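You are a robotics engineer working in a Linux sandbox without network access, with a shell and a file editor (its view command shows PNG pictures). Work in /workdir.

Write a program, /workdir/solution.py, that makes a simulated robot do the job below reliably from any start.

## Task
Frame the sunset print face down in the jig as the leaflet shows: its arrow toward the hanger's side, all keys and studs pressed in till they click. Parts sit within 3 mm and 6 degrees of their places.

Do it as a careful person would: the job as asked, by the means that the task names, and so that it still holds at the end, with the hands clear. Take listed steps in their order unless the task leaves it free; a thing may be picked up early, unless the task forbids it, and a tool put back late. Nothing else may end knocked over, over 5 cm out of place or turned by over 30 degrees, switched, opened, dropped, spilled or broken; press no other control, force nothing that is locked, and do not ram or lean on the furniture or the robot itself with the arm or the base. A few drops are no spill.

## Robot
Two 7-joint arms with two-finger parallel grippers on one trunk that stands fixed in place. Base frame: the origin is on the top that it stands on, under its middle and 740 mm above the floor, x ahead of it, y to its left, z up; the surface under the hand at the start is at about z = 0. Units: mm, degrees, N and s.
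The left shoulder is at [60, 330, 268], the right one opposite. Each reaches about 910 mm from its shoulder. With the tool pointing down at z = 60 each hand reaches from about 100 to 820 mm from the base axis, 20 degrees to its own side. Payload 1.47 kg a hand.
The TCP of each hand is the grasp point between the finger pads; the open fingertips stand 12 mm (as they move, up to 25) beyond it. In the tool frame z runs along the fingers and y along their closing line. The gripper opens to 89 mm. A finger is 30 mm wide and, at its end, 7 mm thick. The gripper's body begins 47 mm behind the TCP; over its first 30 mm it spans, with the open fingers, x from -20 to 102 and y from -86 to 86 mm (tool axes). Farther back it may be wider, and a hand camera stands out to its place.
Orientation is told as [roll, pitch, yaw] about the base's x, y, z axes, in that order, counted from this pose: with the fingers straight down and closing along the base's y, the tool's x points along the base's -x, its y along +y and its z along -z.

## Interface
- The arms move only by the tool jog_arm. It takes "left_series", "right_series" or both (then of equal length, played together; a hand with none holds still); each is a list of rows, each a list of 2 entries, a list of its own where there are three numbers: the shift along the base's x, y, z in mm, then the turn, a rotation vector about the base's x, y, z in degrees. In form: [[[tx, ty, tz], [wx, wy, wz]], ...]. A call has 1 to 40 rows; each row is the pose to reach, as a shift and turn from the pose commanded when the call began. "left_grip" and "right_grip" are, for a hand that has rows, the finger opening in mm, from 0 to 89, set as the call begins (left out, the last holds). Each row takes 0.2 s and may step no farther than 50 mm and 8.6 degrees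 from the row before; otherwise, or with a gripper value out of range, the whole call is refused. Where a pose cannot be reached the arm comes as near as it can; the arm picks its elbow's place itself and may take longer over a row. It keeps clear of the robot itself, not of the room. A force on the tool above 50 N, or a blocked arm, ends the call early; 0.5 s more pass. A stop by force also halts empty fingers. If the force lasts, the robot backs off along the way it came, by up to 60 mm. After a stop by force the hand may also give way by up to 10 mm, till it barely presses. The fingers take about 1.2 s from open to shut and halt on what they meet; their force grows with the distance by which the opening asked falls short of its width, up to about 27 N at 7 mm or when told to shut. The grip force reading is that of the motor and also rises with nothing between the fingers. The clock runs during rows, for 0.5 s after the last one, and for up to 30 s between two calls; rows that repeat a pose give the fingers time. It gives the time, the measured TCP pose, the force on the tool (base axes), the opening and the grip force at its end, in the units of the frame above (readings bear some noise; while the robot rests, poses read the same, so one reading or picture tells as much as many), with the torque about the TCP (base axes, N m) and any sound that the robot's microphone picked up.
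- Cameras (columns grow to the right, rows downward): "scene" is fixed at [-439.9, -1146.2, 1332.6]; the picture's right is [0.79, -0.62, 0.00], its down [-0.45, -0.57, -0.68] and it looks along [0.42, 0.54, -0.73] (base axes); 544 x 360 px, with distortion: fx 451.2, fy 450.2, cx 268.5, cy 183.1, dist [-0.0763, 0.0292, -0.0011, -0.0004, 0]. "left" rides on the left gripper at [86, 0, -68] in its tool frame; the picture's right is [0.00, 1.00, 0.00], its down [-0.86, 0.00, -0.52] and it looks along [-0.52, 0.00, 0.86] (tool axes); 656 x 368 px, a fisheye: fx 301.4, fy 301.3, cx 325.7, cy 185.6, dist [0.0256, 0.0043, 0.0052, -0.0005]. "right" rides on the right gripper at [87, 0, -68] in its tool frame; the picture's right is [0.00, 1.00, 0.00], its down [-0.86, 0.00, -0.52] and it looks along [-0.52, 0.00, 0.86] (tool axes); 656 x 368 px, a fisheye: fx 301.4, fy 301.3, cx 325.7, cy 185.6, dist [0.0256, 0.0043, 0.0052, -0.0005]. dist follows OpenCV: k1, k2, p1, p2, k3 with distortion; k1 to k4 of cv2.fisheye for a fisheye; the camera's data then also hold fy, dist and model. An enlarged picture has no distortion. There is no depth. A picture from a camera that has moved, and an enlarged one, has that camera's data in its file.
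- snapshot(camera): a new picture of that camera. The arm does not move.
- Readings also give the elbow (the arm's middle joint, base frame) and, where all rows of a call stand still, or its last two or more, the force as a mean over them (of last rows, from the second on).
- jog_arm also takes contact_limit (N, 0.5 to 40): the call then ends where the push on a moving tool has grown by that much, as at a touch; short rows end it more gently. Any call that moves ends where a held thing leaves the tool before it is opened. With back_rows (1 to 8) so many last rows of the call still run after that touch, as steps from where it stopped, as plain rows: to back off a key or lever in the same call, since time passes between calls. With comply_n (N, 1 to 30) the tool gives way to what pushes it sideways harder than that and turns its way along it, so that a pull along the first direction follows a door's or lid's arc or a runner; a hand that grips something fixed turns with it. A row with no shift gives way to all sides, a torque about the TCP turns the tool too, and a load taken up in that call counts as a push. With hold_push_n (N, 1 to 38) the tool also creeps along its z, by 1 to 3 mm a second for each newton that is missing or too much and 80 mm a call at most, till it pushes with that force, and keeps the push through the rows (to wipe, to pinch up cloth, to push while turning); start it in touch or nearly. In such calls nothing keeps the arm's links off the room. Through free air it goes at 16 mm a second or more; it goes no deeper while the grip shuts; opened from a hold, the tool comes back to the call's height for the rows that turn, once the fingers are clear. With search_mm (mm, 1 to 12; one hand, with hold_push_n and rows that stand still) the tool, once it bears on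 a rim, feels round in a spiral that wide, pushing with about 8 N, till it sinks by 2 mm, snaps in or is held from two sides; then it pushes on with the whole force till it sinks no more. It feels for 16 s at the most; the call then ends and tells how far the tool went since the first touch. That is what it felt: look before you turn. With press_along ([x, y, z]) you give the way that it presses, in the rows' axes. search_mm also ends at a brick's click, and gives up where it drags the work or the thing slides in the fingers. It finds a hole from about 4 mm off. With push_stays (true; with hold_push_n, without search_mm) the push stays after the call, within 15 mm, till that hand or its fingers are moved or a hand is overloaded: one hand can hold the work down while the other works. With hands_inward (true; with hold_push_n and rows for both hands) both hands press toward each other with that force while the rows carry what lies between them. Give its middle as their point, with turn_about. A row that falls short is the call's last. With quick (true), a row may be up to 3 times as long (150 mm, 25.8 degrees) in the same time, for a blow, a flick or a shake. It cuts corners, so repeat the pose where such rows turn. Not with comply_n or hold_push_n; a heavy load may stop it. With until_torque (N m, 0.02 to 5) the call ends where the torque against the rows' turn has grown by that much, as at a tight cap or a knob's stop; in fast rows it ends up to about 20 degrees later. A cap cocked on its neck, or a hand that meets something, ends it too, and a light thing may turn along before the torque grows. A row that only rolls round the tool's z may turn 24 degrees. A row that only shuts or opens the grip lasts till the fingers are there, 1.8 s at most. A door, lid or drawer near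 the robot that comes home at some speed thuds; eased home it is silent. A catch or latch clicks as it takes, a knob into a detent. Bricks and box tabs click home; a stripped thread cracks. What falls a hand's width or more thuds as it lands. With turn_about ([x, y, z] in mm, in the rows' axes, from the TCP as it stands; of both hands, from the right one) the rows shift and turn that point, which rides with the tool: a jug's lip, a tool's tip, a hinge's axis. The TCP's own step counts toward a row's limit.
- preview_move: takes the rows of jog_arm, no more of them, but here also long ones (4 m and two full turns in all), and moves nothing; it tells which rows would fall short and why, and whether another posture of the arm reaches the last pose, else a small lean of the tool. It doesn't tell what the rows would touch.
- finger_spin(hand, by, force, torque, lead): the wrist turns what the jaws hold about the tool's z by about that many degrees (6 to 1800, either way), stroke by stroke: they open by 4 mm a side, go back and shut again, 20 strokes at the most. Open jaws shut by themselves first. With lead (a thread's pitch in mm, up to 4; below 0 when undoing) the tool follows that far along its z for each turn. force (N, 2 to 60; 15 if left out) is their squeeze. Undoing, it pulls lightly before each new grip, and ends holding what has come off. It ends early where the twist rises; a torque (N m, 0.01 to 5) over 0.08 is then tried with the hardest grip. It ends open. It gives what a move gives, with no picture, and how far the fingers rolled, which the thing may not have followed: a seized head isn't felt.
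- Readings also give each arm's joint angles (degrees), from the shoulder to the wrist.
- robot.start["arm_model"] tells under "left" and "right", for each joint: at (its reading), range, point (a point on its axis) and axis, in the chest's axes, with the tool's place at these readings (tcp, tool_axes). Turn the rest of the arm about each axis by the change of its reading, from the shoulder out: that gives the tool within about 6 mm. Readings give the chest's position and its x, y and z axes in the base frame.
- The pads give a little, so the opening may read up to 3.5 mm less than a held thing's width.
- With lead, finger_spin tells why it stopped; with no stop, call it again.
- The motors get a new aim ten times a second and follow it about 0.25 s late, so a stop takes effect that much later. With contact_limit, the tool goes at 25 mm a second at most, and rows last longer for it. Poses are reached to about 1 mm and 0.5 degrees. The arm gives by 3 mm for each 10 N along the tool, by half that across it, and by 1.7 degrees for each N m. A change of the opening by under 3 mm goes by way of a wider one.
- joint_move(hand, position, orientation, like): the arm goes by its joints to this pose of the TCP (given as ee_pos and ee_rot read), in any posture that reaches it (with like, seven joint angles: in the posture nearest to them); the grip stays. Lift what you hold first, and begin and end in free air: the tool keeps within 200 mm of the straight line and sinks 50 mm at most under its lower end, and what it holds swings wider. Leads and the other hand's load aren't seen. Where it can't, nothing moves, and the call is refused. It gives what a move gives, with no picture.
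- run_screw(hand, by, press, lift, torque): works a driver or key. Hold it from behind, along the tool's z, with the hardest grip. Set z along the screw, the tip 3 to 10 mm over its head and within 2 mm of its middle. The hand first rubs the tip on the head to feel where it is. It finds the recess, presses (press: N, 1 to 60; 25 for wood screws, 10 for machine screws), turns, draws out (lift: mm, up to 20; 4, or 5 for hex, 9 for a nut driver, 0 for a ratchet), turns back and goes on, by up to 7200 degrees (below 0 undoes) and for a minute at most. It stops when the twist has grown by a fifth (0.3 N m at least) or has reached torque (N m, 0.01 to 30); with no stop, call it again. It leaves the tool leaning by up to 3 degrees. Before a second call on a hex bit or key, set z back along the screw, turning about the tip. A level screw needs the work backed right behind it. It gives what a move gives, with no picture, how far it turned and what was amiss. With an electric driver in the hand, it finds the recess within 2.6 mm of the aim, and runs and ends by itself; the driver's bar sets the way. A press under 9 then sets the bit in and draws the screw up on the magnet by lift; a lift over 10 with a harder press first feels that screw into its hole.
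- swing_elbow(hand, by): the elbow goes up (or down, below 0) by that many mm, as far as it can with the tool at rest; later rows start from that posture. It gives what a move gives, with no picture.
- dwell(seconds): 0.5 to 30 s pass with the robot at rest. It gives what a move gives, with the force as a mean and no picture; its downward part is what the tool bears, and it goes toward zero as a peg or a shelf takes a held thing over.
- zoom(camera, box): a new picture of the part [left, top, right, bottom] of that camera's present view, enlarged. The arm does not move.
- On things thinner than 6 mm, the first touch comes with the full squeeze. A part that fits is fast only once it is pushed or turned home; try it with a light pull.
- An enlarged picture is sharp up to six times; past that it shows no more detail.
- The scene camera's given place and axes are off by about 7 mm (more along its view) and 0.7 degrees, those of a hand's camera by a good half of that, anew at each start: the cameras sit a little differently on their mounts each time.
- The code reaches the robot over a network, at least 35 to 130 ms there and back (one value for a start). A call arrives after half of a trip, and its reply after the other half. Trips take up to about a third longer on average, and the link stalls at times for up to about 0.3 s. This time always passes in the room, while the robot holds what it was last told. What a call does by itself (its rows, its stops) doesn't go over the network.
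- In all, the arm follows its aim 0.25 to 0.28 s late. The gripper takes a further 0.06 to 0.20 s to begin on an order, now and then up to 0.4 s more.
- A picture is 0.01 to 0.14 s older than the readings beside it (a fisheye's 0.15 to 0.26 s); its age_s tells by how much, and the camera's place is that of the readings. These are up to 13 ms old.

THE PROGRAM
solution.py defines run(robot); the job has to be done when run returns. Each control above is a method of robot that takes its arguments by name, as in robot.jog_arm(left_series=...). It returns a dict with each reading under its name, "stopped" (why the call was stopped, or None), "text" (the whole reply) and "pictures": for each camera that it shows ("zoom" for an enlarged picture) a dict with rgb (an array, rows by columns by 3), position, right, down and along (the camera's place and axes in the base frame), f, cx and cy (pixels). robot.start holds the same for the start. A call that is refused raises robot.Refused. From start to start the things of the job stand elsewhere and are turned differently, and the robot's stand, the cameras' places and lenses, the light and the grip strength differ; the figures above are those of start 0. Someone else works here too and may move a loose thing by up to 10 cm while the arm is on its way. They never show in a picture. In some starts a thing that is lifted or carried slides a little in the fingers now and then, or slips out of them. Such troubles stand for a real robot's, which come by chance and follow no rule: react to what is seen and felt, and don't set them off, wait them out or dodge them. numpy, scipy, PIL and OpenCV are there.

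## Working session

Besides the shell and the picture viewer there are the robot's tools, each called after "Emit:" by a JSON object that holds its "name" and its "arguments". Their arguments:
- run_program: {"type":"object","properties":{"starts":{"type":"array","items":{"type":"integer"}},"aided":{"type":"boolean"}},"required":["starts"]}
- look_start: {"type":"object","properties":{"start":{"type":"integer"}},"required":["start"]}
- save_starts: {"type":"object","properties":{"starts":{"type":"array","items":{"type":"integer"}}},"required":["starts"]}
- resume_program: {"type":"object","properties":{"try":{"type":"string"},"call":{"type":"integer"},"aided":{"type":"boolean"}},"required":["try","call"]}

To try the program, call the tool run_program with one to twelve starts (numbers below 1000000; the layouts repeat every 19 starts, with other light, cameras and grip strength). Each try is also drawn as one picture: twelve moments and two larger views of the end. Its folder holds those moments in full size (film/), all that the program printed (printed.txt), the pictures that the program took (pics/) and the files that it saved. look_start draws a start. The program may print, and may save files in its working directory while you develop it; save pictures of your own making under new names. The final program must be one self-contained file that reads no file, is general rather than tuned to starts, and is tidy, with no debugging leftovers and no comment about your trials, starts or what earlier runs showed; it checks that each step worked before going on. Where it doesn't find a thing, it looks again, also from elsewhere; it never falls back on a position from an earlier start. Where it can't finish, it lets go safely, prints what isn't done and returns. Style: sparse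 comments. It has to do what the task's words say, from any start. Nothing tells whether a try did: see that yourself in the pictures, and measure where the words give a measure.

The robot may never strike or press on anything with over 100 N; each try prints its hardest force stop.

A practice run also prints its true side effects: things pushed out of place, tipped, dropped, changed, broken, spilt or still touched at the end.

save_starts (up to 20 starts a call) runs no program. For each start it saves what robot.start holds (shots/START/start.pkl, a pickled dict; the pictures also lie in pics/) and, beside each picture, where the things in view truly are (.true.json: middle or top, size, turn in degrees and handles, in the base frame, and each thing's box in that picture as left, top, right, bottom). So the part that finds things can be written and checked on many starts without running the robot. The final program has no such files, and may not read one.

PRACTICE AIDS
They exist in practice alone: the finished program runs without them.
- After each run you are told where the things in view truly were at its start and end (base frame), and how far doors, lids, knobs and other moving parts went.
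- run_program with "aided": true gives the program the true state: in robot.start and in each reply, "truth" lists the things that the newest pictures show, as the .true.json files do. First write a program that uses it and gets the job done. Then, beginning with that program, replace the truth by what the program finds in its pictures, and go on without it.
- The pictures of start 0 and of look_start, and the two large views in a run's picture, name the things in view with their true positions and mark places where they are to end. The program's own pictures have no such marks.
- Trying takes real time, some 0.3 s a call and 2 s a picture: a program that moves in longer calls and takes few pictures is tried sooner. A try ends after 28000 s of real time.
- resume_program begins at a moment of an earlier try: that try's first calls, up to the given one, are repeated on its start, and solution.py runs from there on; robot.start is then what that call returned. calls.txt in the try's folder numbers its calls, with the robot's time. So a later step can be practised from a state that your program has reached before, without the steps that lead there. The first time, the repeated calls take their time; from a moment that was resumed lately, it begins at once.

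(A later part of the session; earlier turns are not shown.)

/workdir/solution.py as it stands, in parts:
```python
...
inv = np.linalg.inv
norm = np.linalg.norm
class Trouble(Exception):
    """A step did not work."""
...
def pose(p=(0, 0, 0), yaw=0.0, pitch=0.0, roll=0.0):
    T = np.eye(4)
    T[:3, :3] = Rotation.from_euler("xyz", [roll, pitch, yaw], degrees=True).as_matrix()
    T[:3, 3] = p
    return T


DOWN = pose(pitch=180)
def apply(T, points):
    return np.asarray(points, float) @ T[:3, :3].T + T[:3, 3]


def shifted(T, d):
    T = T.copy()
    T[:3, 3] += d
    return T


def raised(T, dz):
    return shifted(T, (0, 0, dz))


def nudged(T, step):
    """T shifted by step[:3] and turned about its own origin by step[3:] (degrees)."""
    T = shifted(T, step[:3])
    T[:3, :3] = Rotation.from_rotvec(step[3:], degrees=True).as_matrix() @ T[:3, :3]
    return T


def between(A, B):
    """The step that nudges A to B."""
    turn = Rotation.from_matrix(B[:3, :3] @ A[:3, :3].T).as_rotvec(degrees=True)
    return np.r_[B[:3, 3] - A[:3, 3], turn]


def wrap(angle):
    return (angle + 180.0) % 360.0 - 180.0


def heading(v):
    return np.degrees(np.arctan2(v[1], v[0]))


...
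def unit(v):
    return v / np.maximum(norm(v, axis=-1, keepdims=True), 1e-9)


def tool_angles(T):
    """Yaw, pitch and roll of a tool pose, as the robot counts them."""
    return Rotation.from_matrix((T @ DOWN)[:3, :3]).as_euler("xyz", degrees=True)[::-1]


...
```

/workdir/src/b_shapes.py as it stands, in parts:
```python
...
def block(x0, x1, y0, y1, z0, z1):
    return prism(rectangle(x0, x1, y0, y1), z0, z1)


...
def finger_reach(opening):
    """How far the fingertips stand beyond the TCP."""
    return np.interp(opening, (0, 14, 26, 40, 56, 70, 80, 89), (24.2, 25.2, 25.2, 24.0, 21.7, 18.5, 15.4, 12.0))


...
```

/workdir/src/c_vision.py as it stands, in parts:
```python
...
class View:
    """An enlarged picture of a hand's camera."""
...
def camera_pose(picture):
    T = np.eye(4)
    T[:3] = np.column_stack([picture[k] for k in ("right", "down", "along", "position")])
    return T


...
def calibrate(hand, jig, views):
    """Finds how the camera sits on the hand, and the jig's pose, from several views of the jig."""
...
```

```bash
cd /workdir && cat > src/e_hand.py <<'EOF'
# ---------------------------------------------------------------- the hands

class Hand:
    def __init__(self, robot, side):
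        self.robot, self.side, self.sign = robot, side, 1 if side == "left" else -1
        self.shoulder = np.array([60.0, 330 * self.sign, 0])
        self.read(robot.start)
        self.aim, self.asked = self.tool, self.opening
        self.lens = robot.start["pictures"][side]
        self.mount = inv(self.tool) @ camera_pose(self.lens)
        self.camera_error, self.grey = np.eye(4), None

    def read(self, reply):
        roll, pitch, yaw = reply[f"{self.side}_ee_rot"]
        self.tool = pose(reply[f"{self.side}_ee_pos"], yaw, pitch, roll) @ DOWN
        self.opening, self.force = reply[f"{self.side}_opening"], np.array(reply[f"{self.side}_force"])
        self.wrist = self.sign * reply[f"{self.side}_joint angles"][6]
        self.text = reply["text"]

    def rows(self, poses):
        return [[step[:3].tolist(), step[3:].tolist()] for step in (between(self.aim, T) for T in poses)]

    def play(self, poses, grip=None, **options):
        """Runs through the poses and tells whether the hand came to the last one."""
        if grip is not None and grip != self.asked:
            options[f"{self.side}_grip"] = self.asked = float(grip)
        while poses:
            part = list(itertools.takewhile(lambda T: norm(between(self.aim, T)[3:]) < 150, poses[:40]))
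            reply = self.robot.jog_arm(**{f"{self.side}_series": self.rows(part)}, **options)
            self.read(reply)
            self.aim, poses = part[-1], poses[len(part):]
            options.pop(f"{self.side}_grip", None)
            if reply["stopped"] or "hold_push_n" in options or norm(between(self.tool, self.aim)) > 7:
                self.aim = self.tool
                return False
        return True

    def twist(self, T):
        """How far the wrist is turned from the middle of its range at a pose."""
        return wrap(tool_angles(T)[0] - heading(T[:3, 3] - self.shoulder) - 180)

    def way(self, A, B, step=42.0):
        """Poses from A to B that keep off the arm's own base and within the wrist's range."""
        ends = np.array([T[:3, 3] - self.shoulder for T in (A, B)])
        angles = np.array([[self.twist(T), *tool_angles(T)[1:]] for T in (A, B)])
        if A is self.aim:
            angles[0, 0] = self.wrist + wrap(angles[0, 0] - self.wrist)
        nearest = min(230, *norm(ends[:, :2], axis=1))
        for count in itertools.count(1 + int(norm(ends[1] - ends[0]) / step)):
            poses = [A]
            for t in np.arange(1, count + 1) / count:
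                p, (twist, pitch, roll) = (1 - t, t) @ ends, (1 - t, t) @ angles
                p[:2] *= max(1.0, nearest / norm(p[:2]))
                poses.append(pose(p + self.shoulder, twist + heading(p) + 180, pitch, roll) @ DOWN)
            steps = np.array([between(*pair) for pair in zip(poses, poses[1:])])
            if norm(steps[:, :3], axis=1).max() < 49 and norm(steps[:, 3:], axis=1).max() < 8:
                return poses[1:]

    def ways(self, stops, step=42.0):
        return [T for pair in zip([self.aim] + stops, stops) for T in self.way(*pair, step)]

    def go(self, *stops, grip=None, step=42.0, rest=2):
        if not self.play(self.ways(list(stops), step) + [stops[-1]] * rest, grip):
            raise Trouble(f"the {self.side} hand was held up on its way")

    def line(self, target, step):
        """Aims that take the measured tool straight to a pose."""
        move = between(self.tool, target)
        count = 1 + int(max(norm(move[:3]) / step, norm(move[3:]) / 5))
        return [nudged(self.aim, move * k / count) for k in range(1, count + 1)]

    def settle(self, target, tolerance=0.3):
        for gain in (1, 0.7, 0.6, 0.6, 0.5, 0.5, 0.5, 0.5):
            move = between(self.tool, target)
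            if norm(move * (1, 1, 0.6, 0.7, 0.7, 1.3)) < tolerance:
                return
            if not self.play(self.line(nudged(self.tool, gain * move), 10)):
                raise Trouble(f"the {self.side} hand was held up")

    def feel(self, target, limit, step=3.0):
        """Goes straight to a pose and tells whether it came there without a touch."""
        return self.play(self.line(target, step), contact_limit=limit)

    def grip(self, opening):
        self.play([self.aim], opening)

    def zoom(self, box):
        picture = self.robot.zoom(camera=self.side, box=[int(v) for v in box])["pictures"]["zoom"]
        return View(picture, self)

    def look(self, points):
        """A picture that takes in the points as far as it can."""
        q = apply(inv(self.tool @ self.mount), points)
        angle = np.arctan2(norm(q[:, :2], axis=1), q[:, 2])[:, None]
        uv = unit(q[:, :2]) * angle * (1 + self.lens["dist"][0] * angle ** 2) * self.lens["f"] + (self.lens["cx"], self.lens["cy"])
        size = np.array(self.lens["rgb"].shape[1::-1])
        half = int(np.clip(np.ptp(uv, axis=0).max() / 2 + 6, 30, size[1] / 2))
        middle = np.int32(np.clip((uv.min(0) + uv.max(0)) / 2, half, size - half))
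        return self.zoom([*(middle - half), *(middle + half)])

    def viewpoint(self, point, distance, twist, pitch=0.0):
        T = pose(yaw=heading(point - self.shoulder) + 180 + twist, pitch=pitch) @ DOWN
        return shifted(T, point - apply(T, self.mount[:3, 3] + distance * unit(np.array([-0.4, 0, 1]))))

    def park(self):
        self.go(raised(self.aim, max(0, 200 - self.aim[2, 3])), pose((230, 580 * self.sign, 280), 180 + 30 * self.sign) @ DOWN, rest=0)


EOF
cat > dev/log.py <<'EOF'
import pickle as _pk, time as _time
_LOG=open('log.txt','w'); _V=[]
np.set_printoptions(precision=2,suppress=True,linewidth=200)
def log(*a): print(*a,file=_LOG,flush=True)
class _Robot:
    def __init__(s,r): s.r=r; s.start=r.start; s.Refused=r.Refused; s.n=0; s.truth=r.start.get('truth'); s.t=0
    def __getattr__(s,name):
        def f(**k):
            r=getattr(s.r,name)(**k); s.n+=1
            if r.get('truth'): s.truth=r['truth']
            if name=='jog_arm':
                d='left' if 'left_series' in k else 'right'; s.t=r['t']
                o={a:b for a,b in k.items() if 'series' not in a}
                tail=' | '.join(l for l in r['text'].split('\n') if l and not l.startswith(('left_','right_','chest','t:','head')))
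                log(f"   #{s.n} t{r['t']:.0f} {d[0]} n{len(k[d+'_series'])} d{np.round(k[d+'_series'][-1][0],1)} {o or ''} -> {r[d+'_ee_pos']} {r[d+'_ee_rot']} F{r[d+'_force']} o{r[d+'_opening']} g{r[d+'_grasp_force']} {tail[:330]}")
            elif name=='preview_move': log(f"   #{s.n} preview {r['text'][:200]}")
            else: log(f"   #{s.n} {name} v{len(_V)}")
            return r
        return f
_vi=View.__init__
def _vinit(s,picture,hand):
    _vi(s,picture,hand); p=dict(picture); p['rgb']=cv2.imencode('.png',p['rgb'],[cv2.IMWRITE_PNG_COMPRESSION,1])[1]; s.n=len(_V); _V.append(1)
    with open('views.pk','ab') as f: _pk.dump(dict(pic=p,side=hand.side,tool=hand.tool,opening=hand.opening,err=hand.camera_error,grey=hand.grey),f)
View.__init__=_vinit
def P(T): return np.r_[T[:3,3],Rotation.from_matrix(T[:3,:3]).as_euler('xyz',degrees=True)[::-1]]
EOF
cat > dev/exp1.py <<'EOF'
def box_of(shape,T,m=8):
    c=shape.corners; return apply(T,block(c[:,0].min()-m,c[:,0].max()+m,c[:,1].min()-m,c[:,1].max()+m,c[:,2].min(),c[:,2].max()))
def run(robot):
    robot=_Robot(robot); tr=robot.start['truth']
    L,R=Hand(robot,'left'),Hand(robot,'right')
    get=lambda n:[t for t in tr if t['name']==n]
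    t=get('framing jig')[0]; J=pose((*t['centre'][:2],21),t['yaw'])
    for h in (L,R): h.go(pose((420,330*h.sign,340),180)@DOWN,rest=0)
    L.park()
    def calib(h):
        V=[]
        for x,z,pitch in ((430,360,7),(290,340,0)):
            h.go(pose((x,200*h.sign,z),180,pitch)@DOWN,rest=3); V.append(h.look(box_of(JIG,J)))
        for tw,p in((-85,0),(0,15),(85,0)):
            h.go(h.viewpoint(J[:3,3],300,tw,p),rest=3); V.append(h.look(box_of(JIG,J)))
        T,q=calibrate(h,J,V); log('calib',h.side,between(np.eye(4),h.camera_error),P(T),q)
        h.go(pose(J[:3,3]+(0,0,70),180)@DOWN)
        for o in (60,22,0):
            h.grip(o); h.play([h.aim]*2); h.look(apply(h.tool,block(-20,20,-o/2-12,o/2+12,-15,28)))
        return T
    def grasp(h,shape,T,G,width,target):
        def both(G): return max(abs(h.twist(T@G)),abs(h.twist(target@G)))
        G=min((G,G@pose(yaw=180)),key=both)@pose((0,0,-finger_reach(width)))
        h.go(raised(h.aim,max(0,110-h.aim[2,3])),raised(T@G,110-(T@G)[2,3]),raised(T@G,45),grip=width+16,rest=3)
        T2,q=fit(shape,T,[h.look(box_of(shape,T))]); log('FIT',shape.name,P(T2),between(T,T2),q)
        if shape is STUD: T2[:3,:3]=T[:3,:3]
        T=T2
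        h.settle(raised(T@G,12),1); h.feel(T@G,5); h.settle(T@G,0.4)
        h.grip(0); h.play([h.aim]*2)
        held=inv(h.tool)@T
        T2,q=fit(shape,T,[h.look(box_of(shape,T))]); log('GRIPPED',h.opening,between(T,T2),q,P(inv(h.tool)@T2))
        held=inv(h.tool)@T2
        h.go(raised(h.aim,60),step=20,rest=0)
        return held,G
    def carry(h,shape,held,G,target,up,others):
        B=target@G
        h.go(raised(B,105-B[2,3]),raised(B,up),rest=0); h.settle(raised(B,up),0.6); h.play([h.aim]*2)
        v=h.look(box_of(shape,raised(target,up/2),30))
        T,q=fit(shape,h.tool@held,[v],(5,1,5,.5,8,.5),2,axes=h.tool[:3,:3]); log('INHAND',P(inv(h.tool)@T),between(held,inv(h.tool)@T),q)
        return v
    def check(h,shape,target,others):
        h.go(raised(h.aim,45),rest=3,step=20)
        T,q=fit(shape,target,[h.look(box_of(shape,target,15))],others=others); log('PLACED',shape.name,between(np.eye(4),inv(target)@T),q)
        log('  truth',[(t['name'],t['centre'],t['yaw'],t['tilt'],t['foot_top_z']) for t in robot.truth if norm(np.array(t['centre'])-target[:3,3])<15])
        return T
    J=calib(R); placed=[]; h=R
    for shape,name,slots in((LONG_RAIL,'long mitred rail',[pose(yaw=a)@pose((0,-41.8,9)) for a in(0,180)]),(SHORT_RAIL,'short mitred rail',[pose(yaw=a)@pose((0,-91.8,9)) for a in(90,270)])):
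        for t,slot in zip(get(name),slots):
            T=pose(t['centre'],t['yaw']); h.go(raised(h.aim,max(0,110-h.aim[2,3])),h.viewpoint(T[:3,3],230,0),grip=89,rest=3); v=h.look(box_of(shape,T))
            c=[fit(shape,T@pose(yaw=a)@pose((0,-2.5,0)),[v]) for a in(0,180)]; log('flip',[x[1] for x in c]); T=max(c,key=lambda x:x[1])[0]
            target=J@slot
            held,G=grasp(h,shape,T,pose((0,0,-0.5))@DOWN,26,target)
            v=carry(h,shape,held,G,target,26,placed)
            J2,q=fit(JIG,J,[v],others=placed+[(shape,h.tool@held)]); log('JIG',between(J,J2),q); J=J2; target=J@slot
            B=target@inv(held); off=target[:3,1]*(1.5 if shape is LONG_RAIL else -3)
            h.settle(shifted(raised(B,20),off),0.6); h.feel(shifted(raised(B,9),off),5)
            if shape is SHORT_RAIL: off=0*off; h.feel(raised(B,9),5,1)
            h.settle(shifted(raised(B,9),off)); h.feel(shifted(raised(B,0.5),off),8,2); h.feel(raised(B,.5),5,1); h.settle(raised(B,.3),.4); log('err',between(B,h.tool))
            h.grip(34); placed.append((shape,check(h,shape,target,placed)))
    for k,t in enumerate(get('butterfly key')):
        sx,sy=((1,1),(-1,1),(1,-1),(-1,-1))[k]
        slot=pose((89*sx,39*sy,12),-45*sx*sy)
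        T=pose((*t['centre'][:2],t['foot_top_z'][0]+6.5),t['yaw']+45); target=J@slot
        held,G=grasp(h,KEY,T,pose((0,0,0),90)@DOWN,22,target)
        v=carry(h,KEY,held,G,target,22,placed)
        for s,T in placed:
            if s.gap(apply(inv(T),target[None,:3,3]))[0]<8:
                T2,q=fit(s,T,[v],(20,20,.3,.1,.1,.3),others=[o for o in placed if o[1] is not T]+[(KEY,h.tool@held)]); log('RAIL',s.name,between(T,T2),q)
        B=target@inv(held)
        h.settle(raised(B,14.5),.25); ok=h.feel(raised(B,7.5),6,1); log('inserted',ok,between(B,h.tool))
        if not ok: h.play([h.aim]*3,hold_push_n=8,search_mm=3)
        h.grip(32); check(h,KEY,raised(target,3),placed)
        h.grip(0); B=raised(target@G,6.5); h.settle(raised(B,10),.5); h.feel(raised(B,-3),3,1); log('touch',between(B,h.tool))
        for n in (8,12,16,20,25,30):
            h.play([h.aim]*5,hold_push_n=n)
            if 'click' in h.text: break
        log('pressed',between(B,h.tool)); check(h,KEY,target,placed)
    R.park(); h=L; J0=J; J=calib(L); z=LIP
    for shape,name,th in((PANE,'narrow pane',2),(MOUNT,'window mount',3),(PRINT,'sunset print',3),(BACKING,'frame backing',4)):
        t=get(name)[0]; T=pose((*t['centre'][:2],17+th),-90); z+=th; target=J@pose((0,0,z))
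        held,G=grasp(h,shape,T,pose((0,0,-th-3))@DOWN,56,target)
        up=18-z+th+3
        v=carry(h,shape,held,G,target,up+12,placed)
        B=target@inv(held); h.settle(raised(B,up+1.5),.25); h.grip(66); check(h,shape,target,placed)
        h.grip(0); B=raised(target@pose(yaw=tool_angles(inv(target)@B)[0])@DOWN,24.2); h.settle(raised(B,8),.5); h.feel(raised(B,-3),3,1); log('touch',between(B,h.tool)); h.go(raised(h.aim,50))
    L.park(); h=R; J=J0
    for k,t in enumerate(get('press stud')):
        sx,sy=((1,1),(-1,1),(1,-1),(-1,-1))[k]
        slot=pose((45*sx,34.8*sy,21.5)); target=J@slot
        T=pose((*t['centre'][:2],t['foot_top_z'][0]+14),-90)
        held,G=grasp(h,STUD,T,pose((0,0,-3),90)@DOWN,22,target)
        v=carry(h,STUD,held,G,target,22,placed)
        B=target@inv(held)
        h.settle(raised(B,12.5),.25); ok=h.feel(raised(B,0),6,1); log('inserted',ok,between(B,h.tool))
        if not ok and between(B,h.tool)[2]>8: h.play([h.aim]*3,hold_push_n=8,search_mm=3)
        h.grip(32); check(h,STUD,raised(target,3),placed)
        h.grip(0); B=raised(target@G,9.5); h.settle(raised(B,10),.5); h.feel(raised(B,-3),3,1); log('touch',between(B,h.tool))
        for n in (8,12,16,20,25,30):
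            h.play([h.aim]*5,hold_push_n=n)
            if 'click' in h.text: break
        log('pressed',between(B,h.tool)); check(h,STUD,target,placed)
    R.park()
EOF
cat src/[a-e]*.py dev/log.py dev/exp1.py > solution.py && python -c "import ast;ast.parse(open('solution.py').read())"
```

```text
(no output)
```

Emit:
{"name": "run_program", "arguments": {"starts": [16,7], "aided": true}}

```text
start 16: the program crashed; ended at 129 s after 107 calls; force stops 0; side effects: pf rail2 is still touched; picture: runs/008_start16/film.png
truly, at the start (base frame, mm): framing jig middle [412.0, 115.0, 19.0], turned -90.0 degrees; long mitred rail middle [272.0, 115.0, 18.0], turned -90.0 degrees; short mitred rail middle [442.0, -74.0, 18.0], turned 0.0 degrees; long mitred rail middle [207.0, 115.0, 18.0], turned -90.0 degrees; short mitred rail middle [361.0, -202.0, 18.0], turned 56.0 degrees; narrow pane middle [303.0, 365.0, 18.0], turned -90.0 degrees; window mount middle [479.0, 365.0, 18.0], turned -90.0 degrees; sunset print middle [215.0, 365.0, 19.0], turned -90.0 degrees; frame backing middle [391.0, 365.0, 20.0], turned -90.0 degrees; butterfly key middle [178.0, -44.0, 16.0], turned -118.0 degrees; butterfly key middle [277.0, -141.0, 16.0], turned -81.0 degrees; butterfly key middle [159.0, 19.0, 7.0], turned -72.0 degrees; butterfly key middle [278.0, -63.0, 16.0], turned 108.0 degrees; press stud middle [277.0, -23.0, 19.0], turned 5.0 degrees; press stud middle [504.0, -210.0, 19.0], turned -75.0 degrees; press stud middle [228.0, -291.0, 10.0], turned 113.0 degrees
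truly, at the end (base frame, mm): framing jig middle [412.0, 115.0, 19.0], turned -90.0 degrees; long mitred rail middle [374.0, 115.0, 30.0], turned -90.0 degrees; short mitred rail middle [442.0, -74.0, 18.0], turned 0.0 degrees; long mitred rail middle [454.0, 118.0, 34.0], turned 88.0 degrees; short mitred rail middle [361.0, -202.0, 18.0], turned 56.0 degrees; narrow pane middle [303.0, 365.0, 18.0], turned -90.0 degrees; window mount middle [479.0, 365.0, 18.0], turned -90.0 degrees; sunset print middle [215.0, 365.0, 19.0], turned -90.0 degrees; frame backing middle [391.0, 365.0, 20.0], turned -90.0 degrees; butterfly key middle [178.0, -44.0, 16.0], turned -118.0 degrees; butterfly key middle [277.0, -141.0, 16.0], turned -81.0 degrees; butterfly key middle [159.0, 19.0, 7.0], turned -72.0 degrees; butterfly key middle [278.0, -63.0, 16.0], turned 108.0 degrees; press stud middle [277.0, -23.0, 19.0], turned 5.0 degrees; press stud middle [504.0, -210.0, 19.0], turned -75.0 degrees; press stud middle [228.0, -291.0, 10.0], turned 113.0 degrees
Traceback (most recent call last):
  File "solution.py", line 807, in run
    h.settle(shifted(raised(B,9),off)); h.feel(shifted(raised(B,0.5),off),8,2); h.feel(raised(B,.5),5,1); h.settle(raised(B,.3),.4); log('err',between(B,h.tool))
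                                                                                                          ~~~~~~~~^^^^^^^^^^^^^^^^^
  File "solution.py", line 694, in settle
    raise Trouble(f"the {self.side} hand was held up")
<run_path>.Trouble: the right hand was held up

start 7: the program crashed; ended at 88 s after 77 calls; force stops 0; side effects: pf rail0 is still touched; picture: runs/008_start7/film.png
truly, at the start (base frame, mm): framing jig middle [412.0, 115.0, 19.0], turned -90.0 degrees; long mitred rail middle [272.0, 115.0, 18.0], turned -90.0 degrees; short mitred rail middle [368.0, -276.0, 9.0], turned 8.0 degrees; long mitred rail middle [207.0, 115.0, 18.0], turned -90.0 degrees; short mitred rail middle [195.0, -270.0, 9.0], turned -9.0 degrees; narrow pane middle [303.0, 365.0, 18.0], turned -90.0 degrees; window mount middle [479.0, 365.0, 18.0], turned -90.0 degrees; sunset print middle [215.0, 365.0, 19.0], turned -90.0 degrees; frame backing middle [391.0, 365.0, 20.0], turned -90.0 degrees; butterfly key middle [189.0, -46.0, 16.0], turned 173.0 degrees; butterfly key middle [491.0, -135.0, 16.0], turned 18.0 degrees; butterfly key middle [158.0, -210.0, 7.0], turned -134.0 degrees; butterfly key middle [486.0, -83.0, 16.0], turned 9.0 degrees; press stud middle [402.0, -101.0, 19.0], turned -69.0 degrees; press stud middle [196.0, -107.0, 19.0], turned 57.0 degrees; press stud middle [420.0, -52.0, 19.0], turned 129.0 degrees
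truly, at the end (base frame, mm): framing jig middle [412.0, 115.0, 19.0], turned -90.0 degrees; long mitred rail middle [373.0, 117.0, 33.0], turned -90.0 degrees; short mitred rail middle [368.0, -276.0, 9.0], turned 8.0 degrees; long mitred rail middle [207.0, 115.0, 18.0], turned -90.0 degrees; short mitred rail middle [195.0, -270.0, 9.0], turned -9.0 degrees; narrow pane middle [303.0, 365.0, 18.0], turned -90.0 degrees; window mount middle [479.0, 365.0, 18.0], turned -90.0 degrees; sunset print middle [215.0, 365.0, 19.0], turned -90.0 degrees; frame backing middle [391.0, 365.0, 20.0], turned -90.0 degrees; butterfly key middle [189.0, -46.0, 16.0], turned 173.0 degrees; butterfly key middle [491.0, -135.0, 16.0], turned 18.0 degrees; butterfly key middle [158.0, -210.0, 7.0], turned -134.0 degrees; butterfly key middle [486.0, -83.0, 16.0], turned 9.0 degrees; press stud middle [402.0, -101.0, 19.0], turned -69.0 degrees; press stud middle [196.0, -107.0, 19.0], turned 57.0 degrees; press stud middle [420.0, -52.0, 19.0], turned 129.0 degrees
Traceback (most recent call last):
  File "solution.py", line 807, in run
    h.settle(shifted(raised(B,9),off)); h.feel(shifted(raised(B,0.5),off),8,2); h.feel(raised(B,.5),5,1); h.settle(raised(B,.3),.4); log('err',between(B,h.tool))
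                                                                                                          ~~~~~~~~^^^^^^^^^^^^^^^^^
  File "solution.py", line 694, in settle
    raise Trouble(f"the {self.side} hand was held up")
<run_path>.Trouble: the right hand was held up
```

```bash
cd /workdir && grep -v '^   #' runs/008_start16/log.txt; sed -n '/^FIT/,$p' runs/008_start7/log.txt | cut -c1-250
```

```text
calib right [ 5.29  4.86  8.01  0.87 -0.52 -0.83] [411.24 115.78  21.85 -89.79   0.01   0.01] 0.6400679117147708
flip [np.float32(0.86), np.float32(0.30023888)]
FIT long rail [272.13 113.59  19.04 -89.81   0.05  -0.05] [ 2.26 -0.8   0.25  0.01  0.03 -0.17] 0.7302053
GRIPPED 26.0 [ 0.4   0.98 -0.35 -0.02  0.01 -0.17] 0.43895566 [   0.37   -0.18   25.31 -179.83   -0.03  179.95]
INHAND [   0.62   -0.01   25.37 -179.88    0.08 -179.95] [ 0.25  0.17  0.06 -0.1  -0.11 -0.05] 0.43691227
JIG [ 1.95 -1.34 -0.15  0.03  0.01 -0.05] 0.8045397
err [ 0.16 -0.54  0.3   0.19  0.16 -0.04]
PLACED long rail [ 1.35  2.41  0.28 -0.03  0.02  0.2 ] 0.7820428
  truth [('long mitred rail', [374.0, 115.0, 30.0], -90.0, 0, [21.0, 39.0])]
flip [np.float32(0.85555553), np.float32(0.29326943)]
FIT long rail [206.83 113.31  18.95 -89.78   0.03  -0.07] [ 1.62 -0.98  0.46 -0.    0.03 -0.07] 0.7227139
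GRIPPED 25.9 [ 1.51 -1.13 -0.29  0.02  0.    1.25] 0.4426759 [ -2.23   1.69  26.33 178.83   0.16 179.82]
INHAND [ -2.17   2.4   24.53 178.62  -0.38 179.78] [ 0.05  0.7  -1.8   0.06  0.54 -0.21] 0.4188467
JIG [-0.03  5.52  0.04 -0.    0.   -0.6 ] 0.6714833
FIT long rail [271.52 111.74  19.06 -89.73   0.06  -0.04] [ 1.75 -1.4  -0.05  0.02  0.03 -0.2 ] 0.76106197
   #30 t48 r n4 d[  2.4  -1.5 -32.9]  -> [271.3, 111.9, 55.5] [-0.1, -0.1, -89.6] F[0.4, 0.3, 0.1] o42.3 g0.0 right joints allow a turn about the tool's z of: [200.0, -190.0]
   #31 t50 r n4 d[  0.2  -0.2 -11.7] {'contact_limit': 5} -> [272.4, 112.2, 44.3] [0.2, 0.5, -89.6] F[0.7, 0.5, -0.3] o42.3 g0.1 right joints allow a turn about the tool's z of: [240.0, -190.0]
   #32 t51 r n1 d[-0.9 -0.5 -0.5]  -> [271.2, 112.0, 44.1] [-0.1, -0.1, -90.1] F[-0.8, 0.5, 0.1] o42.3 g0.1 right joints allow a turn about the tool's z of: [200.0, -190.0]
   #33 t51 r n1 d[ 0.2 -0.2 -0.2]  -> [271.8, 111.0, 43.8] [-0.1, -0.1, -89.6] F[-0.1, 0.1, 0.1] o42.3 g0.2 right joints allow a turn about the tool's z of: [200.0, -190.0]
   #34 t52 r n1 d[-0.2  0.4 -0. ]  -> [271.8, 111.0, 43.8] [-0.1, -0.2, -89.6] F[-0.2, -0.6, 0.2] o42.3 g0.1 right joints allow a turn about the tool's z of: [240.0, -190.0]
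   #35 t53 r n1 d[-0.2  0.4 -0. ]  -> [271.8, 111.0, 43.8] [-0.1, -0.2, -89.6] F[0.2, -1.4, 0.1] o42.3 g0.0 right joints allow a turn about the tool's z of: [240.0, -190.0]
   #36 t54 r n1 d[-0.1  0.4 -0. ]  -> [271.5, 111.6, 42.9] [0.2, 0.5, -89.6] F[-0.1, 0.4, 0.5] o42.3 g0.0 right joints allow a turn about the tool's z of: [240.0, -190.0]
   #37 t54 r n1 d[0.  0.1 0.4]  -> [271.0, 112.6, 44.1] [-0.3, 0.3, -90.1] F[0.0, 0.2, 0.0] o42.3 g0.1 right joints allow a turn about the tool's z of: [240.0, -190.0]
   #38 t55 r n1 d[ 0.3 -0.4 -0.2]  -> [271.4, 111.9, 42.7] [-0.1, -0.1, -89.6] F[-0.5, -0.6, -0.3] o42.3 g0.0 right joints allow a turn about the tool's z of: [240.0, -190.0]
   #39 t56 r n1 d[ 0.1 -0.1  0.5]  -> [272.3, 112.3, 43.8] [-0.1, -0.1, -89.6] F[0.5, 0.3, 0.2] o42.3 g0.0 right joints allow a turn about the tool's z of: [240.0, -190.0]
   #40 t57 r n1 d[0. 0. 0.] {'right_grip': 0.0} -> [272.0, 112.1, 43.9] [0.3, 0.0, -89.6] F[0.1, -0.4, 1.1] o25.8 g25.8 right joints allow a turn about the tool's z of: [240.0, -190.0]
   #41 t58 r n2 d[0. 0. 0.]  -> [271.9, 112.2, 43.9] [0.3, 0.0, -89.6] F[0.5, -1.2, 1.1] o25.8 g26.0 right joints allow a turn about the tool's z of: [240.0, -190.0]
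   #42 zoom v10
GRIPPED 25.8 [ 2.6  -0.64  0.38  0.03 -0.    0.52] 0.71161133 [ -1.12   2.09  24.47 179.61  -0.09 179.66]
   #43 t60 r n3 d[ 0.  0. 60.]  -> [271.8, 112.4, 104.5] [-0.1, 0.0, -89.6] F[-0.5, -0.8, -0.4] o25.8 g25.2 right joints allow a turn about the tool's z of: [200.0, -190.0]
   #44 t61 r n4 d[ 97.7   2.8 -22.1]  -> [372.8, 116.8, 80.3] [0.1, 0.1, -90.0] F[-0.1, 0.7, 0.1] o25.8 g25.7 right joints allow a turn about the tool's z of: [210.0, -180.0]
   #45 t62 r n1 d[-3.4 -2.5  1.7]  -> [367.4, 112.9, 82.7] [0.0, 0.0, -89.5] F[-1.1, -0.7, -0.7] o25.8 g25.9 right joints allow a turn about the tool's z of: [210.0, -180.0]
   #46 t63 r n1 d[ 1.4  1.  -0.5]  -> [368.3, 113.4, 81.6] [0.0, 0.0, -89.5] F[0.0, 0.2, -0.2] o25.8 g26.3 right joints allow a turn about the tool's z of: [210.0, -180.0]
   #47 t64 r n1 d[0.7 0.5 0.2]  -> [368.0, 113.6, 82.5] [0.0, 0.0, -90.0] F[0.5, 0.1, 0.0] o25.8 g25.8 right joints allow a turn about the tool's z of: [210.0, -180.0]
   #48 t64 r n1 d[ 0.9  0.4 -0.3]  -> [369.0, 114.6, 82.2] [0.0, 0.0, -90.0] F[0.0, -0.3, -1.2] o25.8 g26.7 right joints allow a turn about the tool's z of: [210.0, -180.0]
   #49 t65 r n1 d[ 0.2 -0.2 -0.1]  -> [370.1, 113.9, 81.8] [0.0, 0.0, -89.5] F[0.2, 0.1, -0.2] o25.8 g25.6 right joints allow a turn about the tool's z of: [210.0, -180.0]
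   #50 t66 r n1 d[-0.3  0.2  0.1]  -> [369.3, 113.7, 82.5] [0.0, 0.0, -89.5] F[1.3, -0.4, 0.0] o25.8 g24.7 right joints allow a turn about the tool's z of: [210.0, -180.0]
   #51 t66 r n1 d[ 0.1  0.3 -0.3]  -> [368.2, 113.4, 82.1] [0.0, 0.0, -90.0] F[0.3, -0.8, -0.2] o25.8 g26.1 right joints allow a turn about the tool's z of: [210.0, -180.0]
   #52 t67 r n1 d[ 0.6  0.4 -0.1]  -> [368.6, 114.6, 82.2] [0.0, 0.0, -90.0] F[0.1, 0.4, 1.1] o25.8 g26.2 right joints allow a turn about the tool's z of: [210.0, -180.0]
   #53 t68 r n2 d[0. 0. 0.]  -> [368.6, 114.6, 82.2] [0.0, 0.0, -90.0] F[0.5, -0.6, 0.0] o25.8 g25.8 right joints allow a turn about the tool's z of: [210.0, -180.0]
   #54 zoom v11
INHAND [ -1.02   2.73  23.53 179.74  -1.04 179.15] [ 0.1   0.64 -0.94  0.52  0.95  0.13] 0.8669355
JIG [ 1.56 -1.53 -0.03  0.03  0.   -0.  ] 0.6903659
   #55 t69 r n1 d[ 1.7 -0.7 -6.5]  -> [370.6, 113.4, 76.4] [0.0, 0.0, -90.0] F[-0.4, -0.3, -0.3] o25.8 g25.9 right joints allow a turn about the tool's z of: [210.0, -180.0]
   #56 t70 r n1 d[-0.2  0.4 -0.5]  -> [370.6, 113.4, 75.9] [0.5, 0.2, -90.0] F[-0.7, 0.4, -0.1] o25.8 g25.7 right joints allow a turn about the tool's z of: [210.0, -180.0]
   #57 t71 r n1 d[-0.2  0.3 -0.1]  -> [370.1, 114.3, 74.8] [0.5, 0.2, -90.0] F[-0.9, -0.1, 0.2] o25.8 g25.8 right joints allow a turn about the tool's z of: [210.0, -180.0]
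   #58 t72 r n1 d[ 0.1 -0.2  0.5]  -> [370.0, 114.6, 75.9] [0.2, -0.5, -90.0] F[1.1, -0.7, -0.7] o25.8 g25.3 right joints allow a turn about the tool's z of: [210.0, -180.0]
   #59 t72 r n1 d[ 0.1 -0.3 -0.1]  -> [369.6, 113.1, 75.6] [0.2, -0.5, -90.5] F[-0.1, 0.2, -0.7] o25.8 g25.8 right joints allow a turn about the tool's z of: [210.0, -180.0]
   #60 t73 r n1 d[0.3 0.4 0. ]  -> [370.6, 113.6, 75.7] [0.5, 0.2, -90.5] F[-0.1, -0.3, -0.8] o25.8 g25.8 right joints allow a turn about the tool's z of: [210.0, -180.0]
   #61 t74 r n1 d[-0.2  0.2 -0. ]  -> [370.1, 114.6, 76.3] [0.5, 0.2, -90.0] F[-0.3, 0.3, -0.9] o25.8 g25.6 right joints allow a turn about the tool's z of: [210.0, -180.0]
   #62 t75 r n1 d[ 0.1 -0.3 -0.3]  -> [370.1, 114.5, 76.2] [0.5, 0.2, -90.0] F[-0.5, -0.3, -0.7] o25.8 g25.9 right joints allow a turn about the tool's z of: [210.0, -180.0]
   #63 t76 r n4 d[  0.2  -0.6 -11.5] {'contact_limit': 5} -> [371.1, 113.7, 63.6] [0.2, -0.5, -90.0] F[-0.6, -0.2, -0.6] o25.8 g25.6 right joints allow a turn about the tool's z of: [240.0, -180.0]
   #64 t77 r n1 d[-0.8  0.2  1.1]  -> [370.9, 114.6, 65.8] [0.1, 0.0, -90.5] F[0.1, 0.4, -0.5] o25.8 g25.7 right joints allow a turn about the tool's z of: [240.0, -180.0]
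   #65 t78 r n1 d[-0.4 -0.5 -0.8]  -> [369.9, 114.4, 65.7] [0.6, 0.2, -90.5] F[-0.1, 0.6, -1.3] o25.8 g25.7 right joints allow a turn about the tool's z of: [240.0, -180.0]
   #66 t78 r n1 d[ 0.2 -0.3 -0.6]  -> [370.4, 113.0, 64.2] [0.5, 0.2, -90.0] F[0.3, -0.2, -0.1] o25.8 g25.8 right joints allow a turn about the tool's z of: [240.0, -180.0]
   #67 t79 r n1 d[-0.1  0.5  0.3]  -> [369.8, 114.3, 65.1] [0.0, 0.0, -90.0] F[-0.6, -0.3, -1.0] o25.8 g25.8 right joints allow a turn about the tool's z of: [240.0, -180.0]
   #68 t80 r n1 d[ 0.2 -0.2 -0.2]  -> [370.5, 113.0, 64.8] [0.0, 0.0, -90.0] F[0.0, 0.2, 0.2] o25.8 g26.2 right joints allow a turn about the tool's z of: [240.0, -180.0]
   #69 t81 r n1 d[-0.1  0.5 -0.1]  -> [370.1, 114.0, 63.5] [0.6, -0.3, -90.3] F[1.1, 0.1, 1.3] o25.8 g26.5 right joints allow a turn about the tool's z of: [240.0, -180.0]
   #70 t82 r n1 d[ 0.1 -0.   0.6]  -> [370.1, 114.2, 64.6] [0.6, -0.3, -90.3] F[0.1, 0.2, 0.0] o25.8 g26.0 right joints allow a turn about the tool's z of: [240.0, -180.0]
   #71 t82 r n1 d[ 0.1 -0.1  0. ]  -> [371.3, 114.2, 64.4] [0.4, 0.2, -90.4] F[-0.2, 0.2, -0.2] o25.8 g26.2 right joints allow a turn about the tool's z of: [240.0, -180.0]
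   #72 t84 r n5 d[-1.  -0.3 -8.2] {'contact_limit': 8} -> [370.4, 113.1, 58.4] [0.3, 0.2, -90.1] F[0.0, -3.9, 4.1] o25.8 g25.4 right joints allow a turn about the tool's z of: [240.0, -180.0]
   #73 t85 r n3 d[-1.6  0.8 -2.2] {'contact_limit': 5} -> [370.3, 113.2, 58.4] [0.2, 0.0, -89.9] F[-0.1, -1.2, 1.3] o25.8 g26.1 right joints allow a turn about the tool's z of: [240.0, -180.0] | stopped in row 3 (right hand): the force on the tool ch
   #74 t86 r n1 d[-1.5  0.7 -2.4]  -> [370.3, 113.4, 58.3] [0.3, -0.3, -90.1] F[-1.3, -4.4, 5.9] o25.8 g25.7 right joints allow a turn about the tool's z of: [240.0, -180.0]
   #75 t87 r n1 d[-1.1  0.3 -1.6]  -> [370.4, 113.5, 58.2] [0.3, -0.3, -90.1] F[-0.6, -5.2, 8.9] o25.8 g25.8 right joints allow a turn about the tool's z of: [240.0, -180.0]
   #76 t87 r n1 d[-1.   0.2 -1.3]  -> [370.2, 113.5, 58.3] [0.5, -0.3, -90.1] F[1.1, -6.0, 10.4] o25.8 g25.9 right joints allow a turn about the tool's z of: [240.0, -180.0]
   #77 t88 r n1 d[-0.9  0.2 -1.4]  -> [370.1, 113.5, 58.1] [0.5, -0.1, -90.1] F[1.6, -6.4, 11.0] o25.8 g26.2 right joints allow a turn about the tool's z of: [240.0, -180.0]
```

```bash
cd /workdir && sed -n '/^def run/,$p' runs/004_start1/solution.py | head -40; cut -c1-200 runs/004_start1/printed.txt | head -70
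```

```text
def run(robot):
    L=Arm(robot,'left'); R=Arm(robot,'right')
    def pv(A,poses):
        rows=[[list(np.array(p,float)-A.p),list((rpy(r)*A.R.inv()).as_rotvec(degrees=True))] for p,r in poses]
        try:
            r=robot.preview_move(**{A.side+'_series':rows}); print('PV',poses,{k:v for k,v in r.items() if k not in('truth','pictures')})
        except robot.Refused as e: print('refused',e)
    pv(R,[([336,-194,100],[0,0,0]),([336,-194,35],[0,0,0])])
    pv(R,[([180,-327,100],[0,0,0]),([180,-327,35],[0,0,0])])
    pv(R,[([300,-200,100],[0,0,90]),([300,-200,100],[0,0,170])])
    pv(R,[([300,-200,100],[0,0,-90]),([300,-200,100],[0,0,-179]),([180,-327,100],[0,0,-179]),([180,-327,35],[0,0,-179])])
    pv(R,[([300,-200,100],[0,0,-90]),([300,-200,100],[0,0,-179]),([40,0,100],[0,0,-179]),([-40,0,100],[0,0,-179])])
    pv(R,[([420,180,300],[0,0,0])])
    R.go([380,-290,60],hold=0)
    for i in range(5):
        r=robot.dwell(seconds=0.5); print(r['t'],r['right_ee_pos'],r['right_ee_rot'],r['right_force'])
    for d in (0.2,0.4,0.6,0.4,0.2,0):
        R.go([380+d,-290-d,60],hold=2)
    for g in (89,70,56,40,26,14,0):
        R.go([380,-290,45],grip=g,hold=6)
        r=R.go([380,-290,15],step=1,contact_limit=3)
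        r=robot.dwell(seconds=0.5); print('   touch',g,r['right_opening'],r['right_ee_pos'],r['right_force'],r['right_grasp_force'])
    print(R.last['text'])
    R.go([380,-290,100])
    R.go([350,-100,120],grip=26,hold=3)
    lookat(L,[350,-100,130],260,[0,-55,-90],100,0)
    zoomat(L,[350,-100,110],45)
    zoomat(L,[350,-100,180],170)
    R.go([350,-100,120],[0,0,-90],hold=3)
    zoomat(L,[350,-100,130],100)
    zoomat(L,[350,-100,110],45)
    R.go(grip=66,hold=6)
    zoomat(L,[350,-100,130],100)
    R.go(grip=26,hold=6)
    robot.snapshot(camera='right')
    r=robot.zoom(camera='right',box=[0,0,656,368]); print(r['text'], {k:(v if k!='rgb' else v.shape) for k,v in r['pictures']['zoom'].items()})
    r=robot.zoom(camera='right',box=[144,0,512,368]); print(r['text'], {k:(v if k!='rgb' else v.shape) for k,v in r['pictures']['zoom'].items()})
    r=robot.zoom(camera='right',box=[200,0,450,100]); print(r['text'], {k:(v if k!='rgb' else v.shape) for k,v in r['pictures']['zoom'].items()})
PV [([336, -194, 100], [0, 0, 0]), ([336, -194, 35], [0, 0, 0])] {'stopped': None, 'text': 'every row is in reach', 'every row is in reach': ''}
PV [([180, -327, 100], [0, 0, 0]), ([180, -327, 35], [0, 0, 0])] {'stopped': None, 'text': "right hand would fall short: row 1, 2 (row 1: the arm would meet the robot's body; short by 67.0 mm and 0.0 
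PV [([300, -200, 100], [0, 0, 90]), ([300, -200, 100], [0, 0, 170])] {'stopped': None, 'text': 'right hand would fall short: row 1, 2 (row 1: joint 2, 7 at its end (1 is at the shoulder); short by 14.
PV [([300, -200, 100], [0, 0, -90]), ([300, -200, 100], [0, 0, -179]), ([180, -327, 100], [0, 0, -179]), ([180, -327, 35], [0, 0, -179])] {'stopped': None, 'text': 'right hand would fall short: row 3,
PV [([300, -200, 100], [0, 0, -90]), ([300, -200, 100], [0, 0, -179]), ([40, 0, 100], [0, 0, -179]), ([-40, 0, 100], [0, 0, -179])] {'stopped': None, 'text': "right hand would fall short: row 3, 4 (ro
PV [([420, 180, 300], [0, 0, 0])] {'stopped': None, 'text': 'right hand would fall short: row 1 (row 1: the arm would meet the other arm; short by 72.0 mm and 0.0 degrees; no clear posture reaches the
right go [ 380. -290.   60.] -> [376.4, -290.7, 62.5] [0.0, 0.1, 0.0] F [-0.4, 0.2, 0.9] open 88.7 t 2.3 None
3.4 [376.7, -290.6, 62.9] [0.0, 0.0, 0.0] [-0.9, -1.0, 1.0]
4.5 [376.8, -290.6, 62.9] [0.0, 0.0, 0.0] [-0.7, -0.7, 0.9]
5.6 [376.8, -290.6, 62.9] [0.0, 0.0, 0.0] [-0.3, 0.0, -0.1]
6.6 [376.8, -290.6, 62.9] [0.0, 0.0, 0.0] [-0.1, 0.6, -0.3]
7.7 [376.8, -290.6, 62.9] [0.0, 0.0, 0.0] [0.1, -0.1, -0.1]
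right go [ 380.2 -290.2   60. ] -> [378.2, -291.2, 61.4] [0.0, -0.1, 0.0] F [0.2, 0.1, -0.3] open 88.7 t 8.9 None
right go [ 380.4 -290.4   60. ] -> [379.0, -291.6, 61.2] [0.0, 0.0, 0.0] F [0.1, -0.5, 0.9] open 88.7 t 10.2 None
right go [ 380.6 -290.6   60. ] -> [380.4, -291.3, 61.2] [0.0, -0.1, 0.0] F [-0.3, -0.1, -0.2] open 88.7 t 11.4 None
right go [ 380.4 -290.4   60. ] -> [380.1, -291.1, 60.2] [0.0, 0.0, 0.0] F [-0.4, 0.2, -1.3] open 88.7 t 12.6 None
right go [ 380.2 -290.2   60. ] -> [380.2, -291.1, 60.2] [0.0, 0.0, 0.0] F [1.3, 0.2, -0.4] open 88.7 t 13.8 None
right go [ 380. -290.   60.] -> [379.7, -290.1, 60.2] [0.0, 0.0, 0.0] F [-0.4, 0.1, 0.1] open 88.7 t 15.0 None
right go [ 380. -290.   45.] -> [379.7, -291.1, 46.1] [0.0, 0.0, 0.0] F [-0.1, 0.3, 1.0] open 88.7 t 17.0 None
right go [ 380. -290.   15.] -> [380.6, -290.4, 21.1] [0.1, 0.0, 0.0] F [-0.4, -0.8, 1.4] open 88.7 t 22.7 stopped in row 26 (right hand): the force on the tool changed by as much as was asked; the co
   touch 89 88.7 [380.6, -290.2, 21.2] [0.0, -1.1, 0.2] 0.1
right go [ 380. -290.   45.] -> [379.6, -290.7, 44.6] [0.0, 0.0, 0.0] F [0.1, -0.3, -0.3] open 69.9 t 25.8 None
right go [ 380. -290.   15.] -> [379.6, -289.1, 27.7] [0.0, 0.0, 0.0] F [-0.4, 0.0, 0.8] open 69.9 t 30.2 stopped in row 19 (right hand): the force on the tool changed by as much as was asked; the com
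   touch 70 69.9 [378.9, -288.8, 27.7] [0.2, -0.3, -0.3] 0.0
right go [ 380. -290.   45.] -> [379.0, -289.9, 45.0] [0.0, 0.0, 0.0] F [0.5, 0.1, 0.5] open 55.9 t 33.3 None
right go [ 380. -290.   15.] -> [379.6, -290.3, 30.9] [0.0, 0.0, 0.0] F [-1.0, 0.7, 0.2] open 55.9 t 37.2 stopped in row 17 (right hand): the force on the tool changed by as much as was asked; the com
   touch 56 55.9 [380.3, -290.9, 30.9] [0.3, 0.4, -0.3] 0.1
right go [ 380. -290.   45.] -> [381.5, -290.3, 44.6] [0.0, 0.0, 0.0] F [0.0, -0.4, -0.8] open 39.6 t 40.3 None
right go [ 380. -290.   15.] -> [380.9, -290.0, 33.2] [0.0, 0.0, 0.0] F [0.3, 0.0, 0.3] open 39.6 t 43.5 stopped in row 13 (right hand): the force on the tool changed by as much as was asked; the comm
   touch 40 39.6 [380.9, -290.1, 33.2] [-0.4, -0.5, -0.1] 0.1
right go [ 380. -290.   45.] -> [378.6, -289.4, 44.7] [0.0, -0.1, 0.0] F [0.3, 0.0, -0.3] open 25.8 t 46.6 None
right go [ 380. -290.   15.] -> [380.0, -290.0, 34.4] [0.0, -0.1, 0.0] F [0.1, 0.6, 0.3] open 25.8 t 49.9 stopped in row 13 (right hand): the force on the tool changed by as much as was asked; the com
   touch 26 25.8 [379.8, -289.9, 34.4] [0.6, 0.2, 0.4] 0.0
right go [ 380. -290.   45.] -> [380.0, -290.3, 44.3] [0.0, 0.0, 0.0] F [0.2, -0.5, -0.2] open 13.7 t 53.0 None
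right go [ 380. -290.   15.] -> [379.8, -290.8, 34.5] [0.0, 0.0, 0.0] F [0.5, 0.6, 0.1] open 13.7 t 56.1 stopped in row 12 (right hand): the force on the tool changed by as much as was asked; the comm
   touch 14 13.7 [379.7, -290.8, 34.5] [0.0, -0.3, 0.7] 0.1
right go [ 380. -290.   45.] -> [379.9, -289.6, 44.8] [0.0, 0.0, 0.0] F [0.9, 0.8, -0.3] open 0.0 t 59.1 None
right go [ 380. -290.   15.] -> [379.2, -289.5, 33.4] [0.0, 0.0, 0.0] F [0.6, -0.3, 0.3] open 0.0 t 62.5 stopped in row 14 (right hand): the force on the tool changed by as much as was asked; the comm
   touch 0 0.0 [379.2, -289.5, 33.4] [0.3, 0.3, -0.2] 22.7
t: 62.5
left_ee_pos: [422.9, 187.8, 307.9]
left_ee_rot: [0.0, 0.0, 0.1]
left_force: [0.4, -0.1, 0.4]
left_moment: [0.01, -0.02, -0.02]
left_opening: 88.9
left_grasp_force: 0.2
left_joint angles: [38.9, -18.0, -15.1, 121.4, -4.7, 76.0, -154.2]
left_elbow: [35.6, 364.8, 565.9]
right_ee_pos: [379.2, -289.5, 33.4]
right_ee_rot: [0.0, 0.0, 0.0]
right_force: [0.6, -0.3, 0.3]
right_moment: [0.02, 0.0, 0.02]
right_opening: 0.0
right_grasp_force: 23.0
right_joint angles: [87.4, -21.0, -87.9, 156.6, -43.1, 31.6, -141.8]
right_elbow: [105.4, -435.8, 542.3]
right joints allow a turn about the tool's z of: [340.0, -50.0]
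chest position: [0.0, 0.0, 268.1]
chest axes: [[1.0, 0.0, 0.0], [0.0, 1.0, 0.0], [0.0, 0.0, 1.0]]
stopped in row 14 (right hand): the force on the tool changed by as much as was asked; the commanded pose now lies on the row's line, as far along as the tool got
right go [ 380. -290.  100.] -> [380.4, -289.0, 100.0] [0.0, -0.2, 0.0] F [0.9, -0.4, -0.2] open 0.0 t 64.6 None
right go [ 350. -100.  120.] -> [349.4, -98.7, 120.1] [0.0, -0.1, 0.0] F [0.2, -0.2, 0.0] open 26.1 t 66.8 None
left go [350.   54.4 179.1] -> [362.3, 79.0, 202.5] [-9.0, -46.0, -68.1] F [-0.1, 0.5, 0.4] open 88.9 t 70.5 None
Traceback (most recent call last):
  File "solution.py", line 82, in run
    zoomat(L,[350,-100,180],170)
```

```bash
cd /workdir && cat > dev/exp2.py <<'EOF'
def run(robot):
    L,R=Hand(robot,'left'),Hand(robot,'right')
    for h in (L,R): h.go(pose((420,330*h.sign,340),180)@DOWN,rest=0)
    L.park(); h=R
    T=pose((370,114,80),-89.73)@DOWN
    q0=[None]
    rd=h.read
    def read(r): rd(r); h.q=np.array(r['right_joint angles'])
    h.read=read
    def show(tag):
        if q0[0] is None: q0[0]=h.q; log(h.q)
        log(tag,'aim',between(T,h.aim).round(1),'tool',between(T,h.tool).round(1),'q',(h.q-q0[0]).round(1))
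    h.go(T); show('go')
    for i in range(8):
        h.play([shifted(h.aim,0.6*between(h.tool,T)[:3])]); show('A')
    for i in range(8):
        h.play([shifted(h.aim,0.6*between(h.tool,T)[:3])]*4); show('B')
    for i in range(8):
        h.play([shifted(h.aim,(0.2,0,0))]); show('C')
    for i in range(6):
        h.play([nudged(h.aim,np.array((0,0,0,0,0,.1)))]); show('D')
    for i in range(4):
        h.play([raised(T,10),raised(T,10),raised(T,5),T]); show('E')
    for i in range(4):
        h.play([raised(T,10)]+[raised(T,z) for z in range(10,-1,-1)]); show('F')
    for i in range(3):
        h.play([T]*3); show('G')
EOF
cat src/[a-e]*.py dev/log.py dev/exp2.py > solution.py
```

```text
(no output)
```

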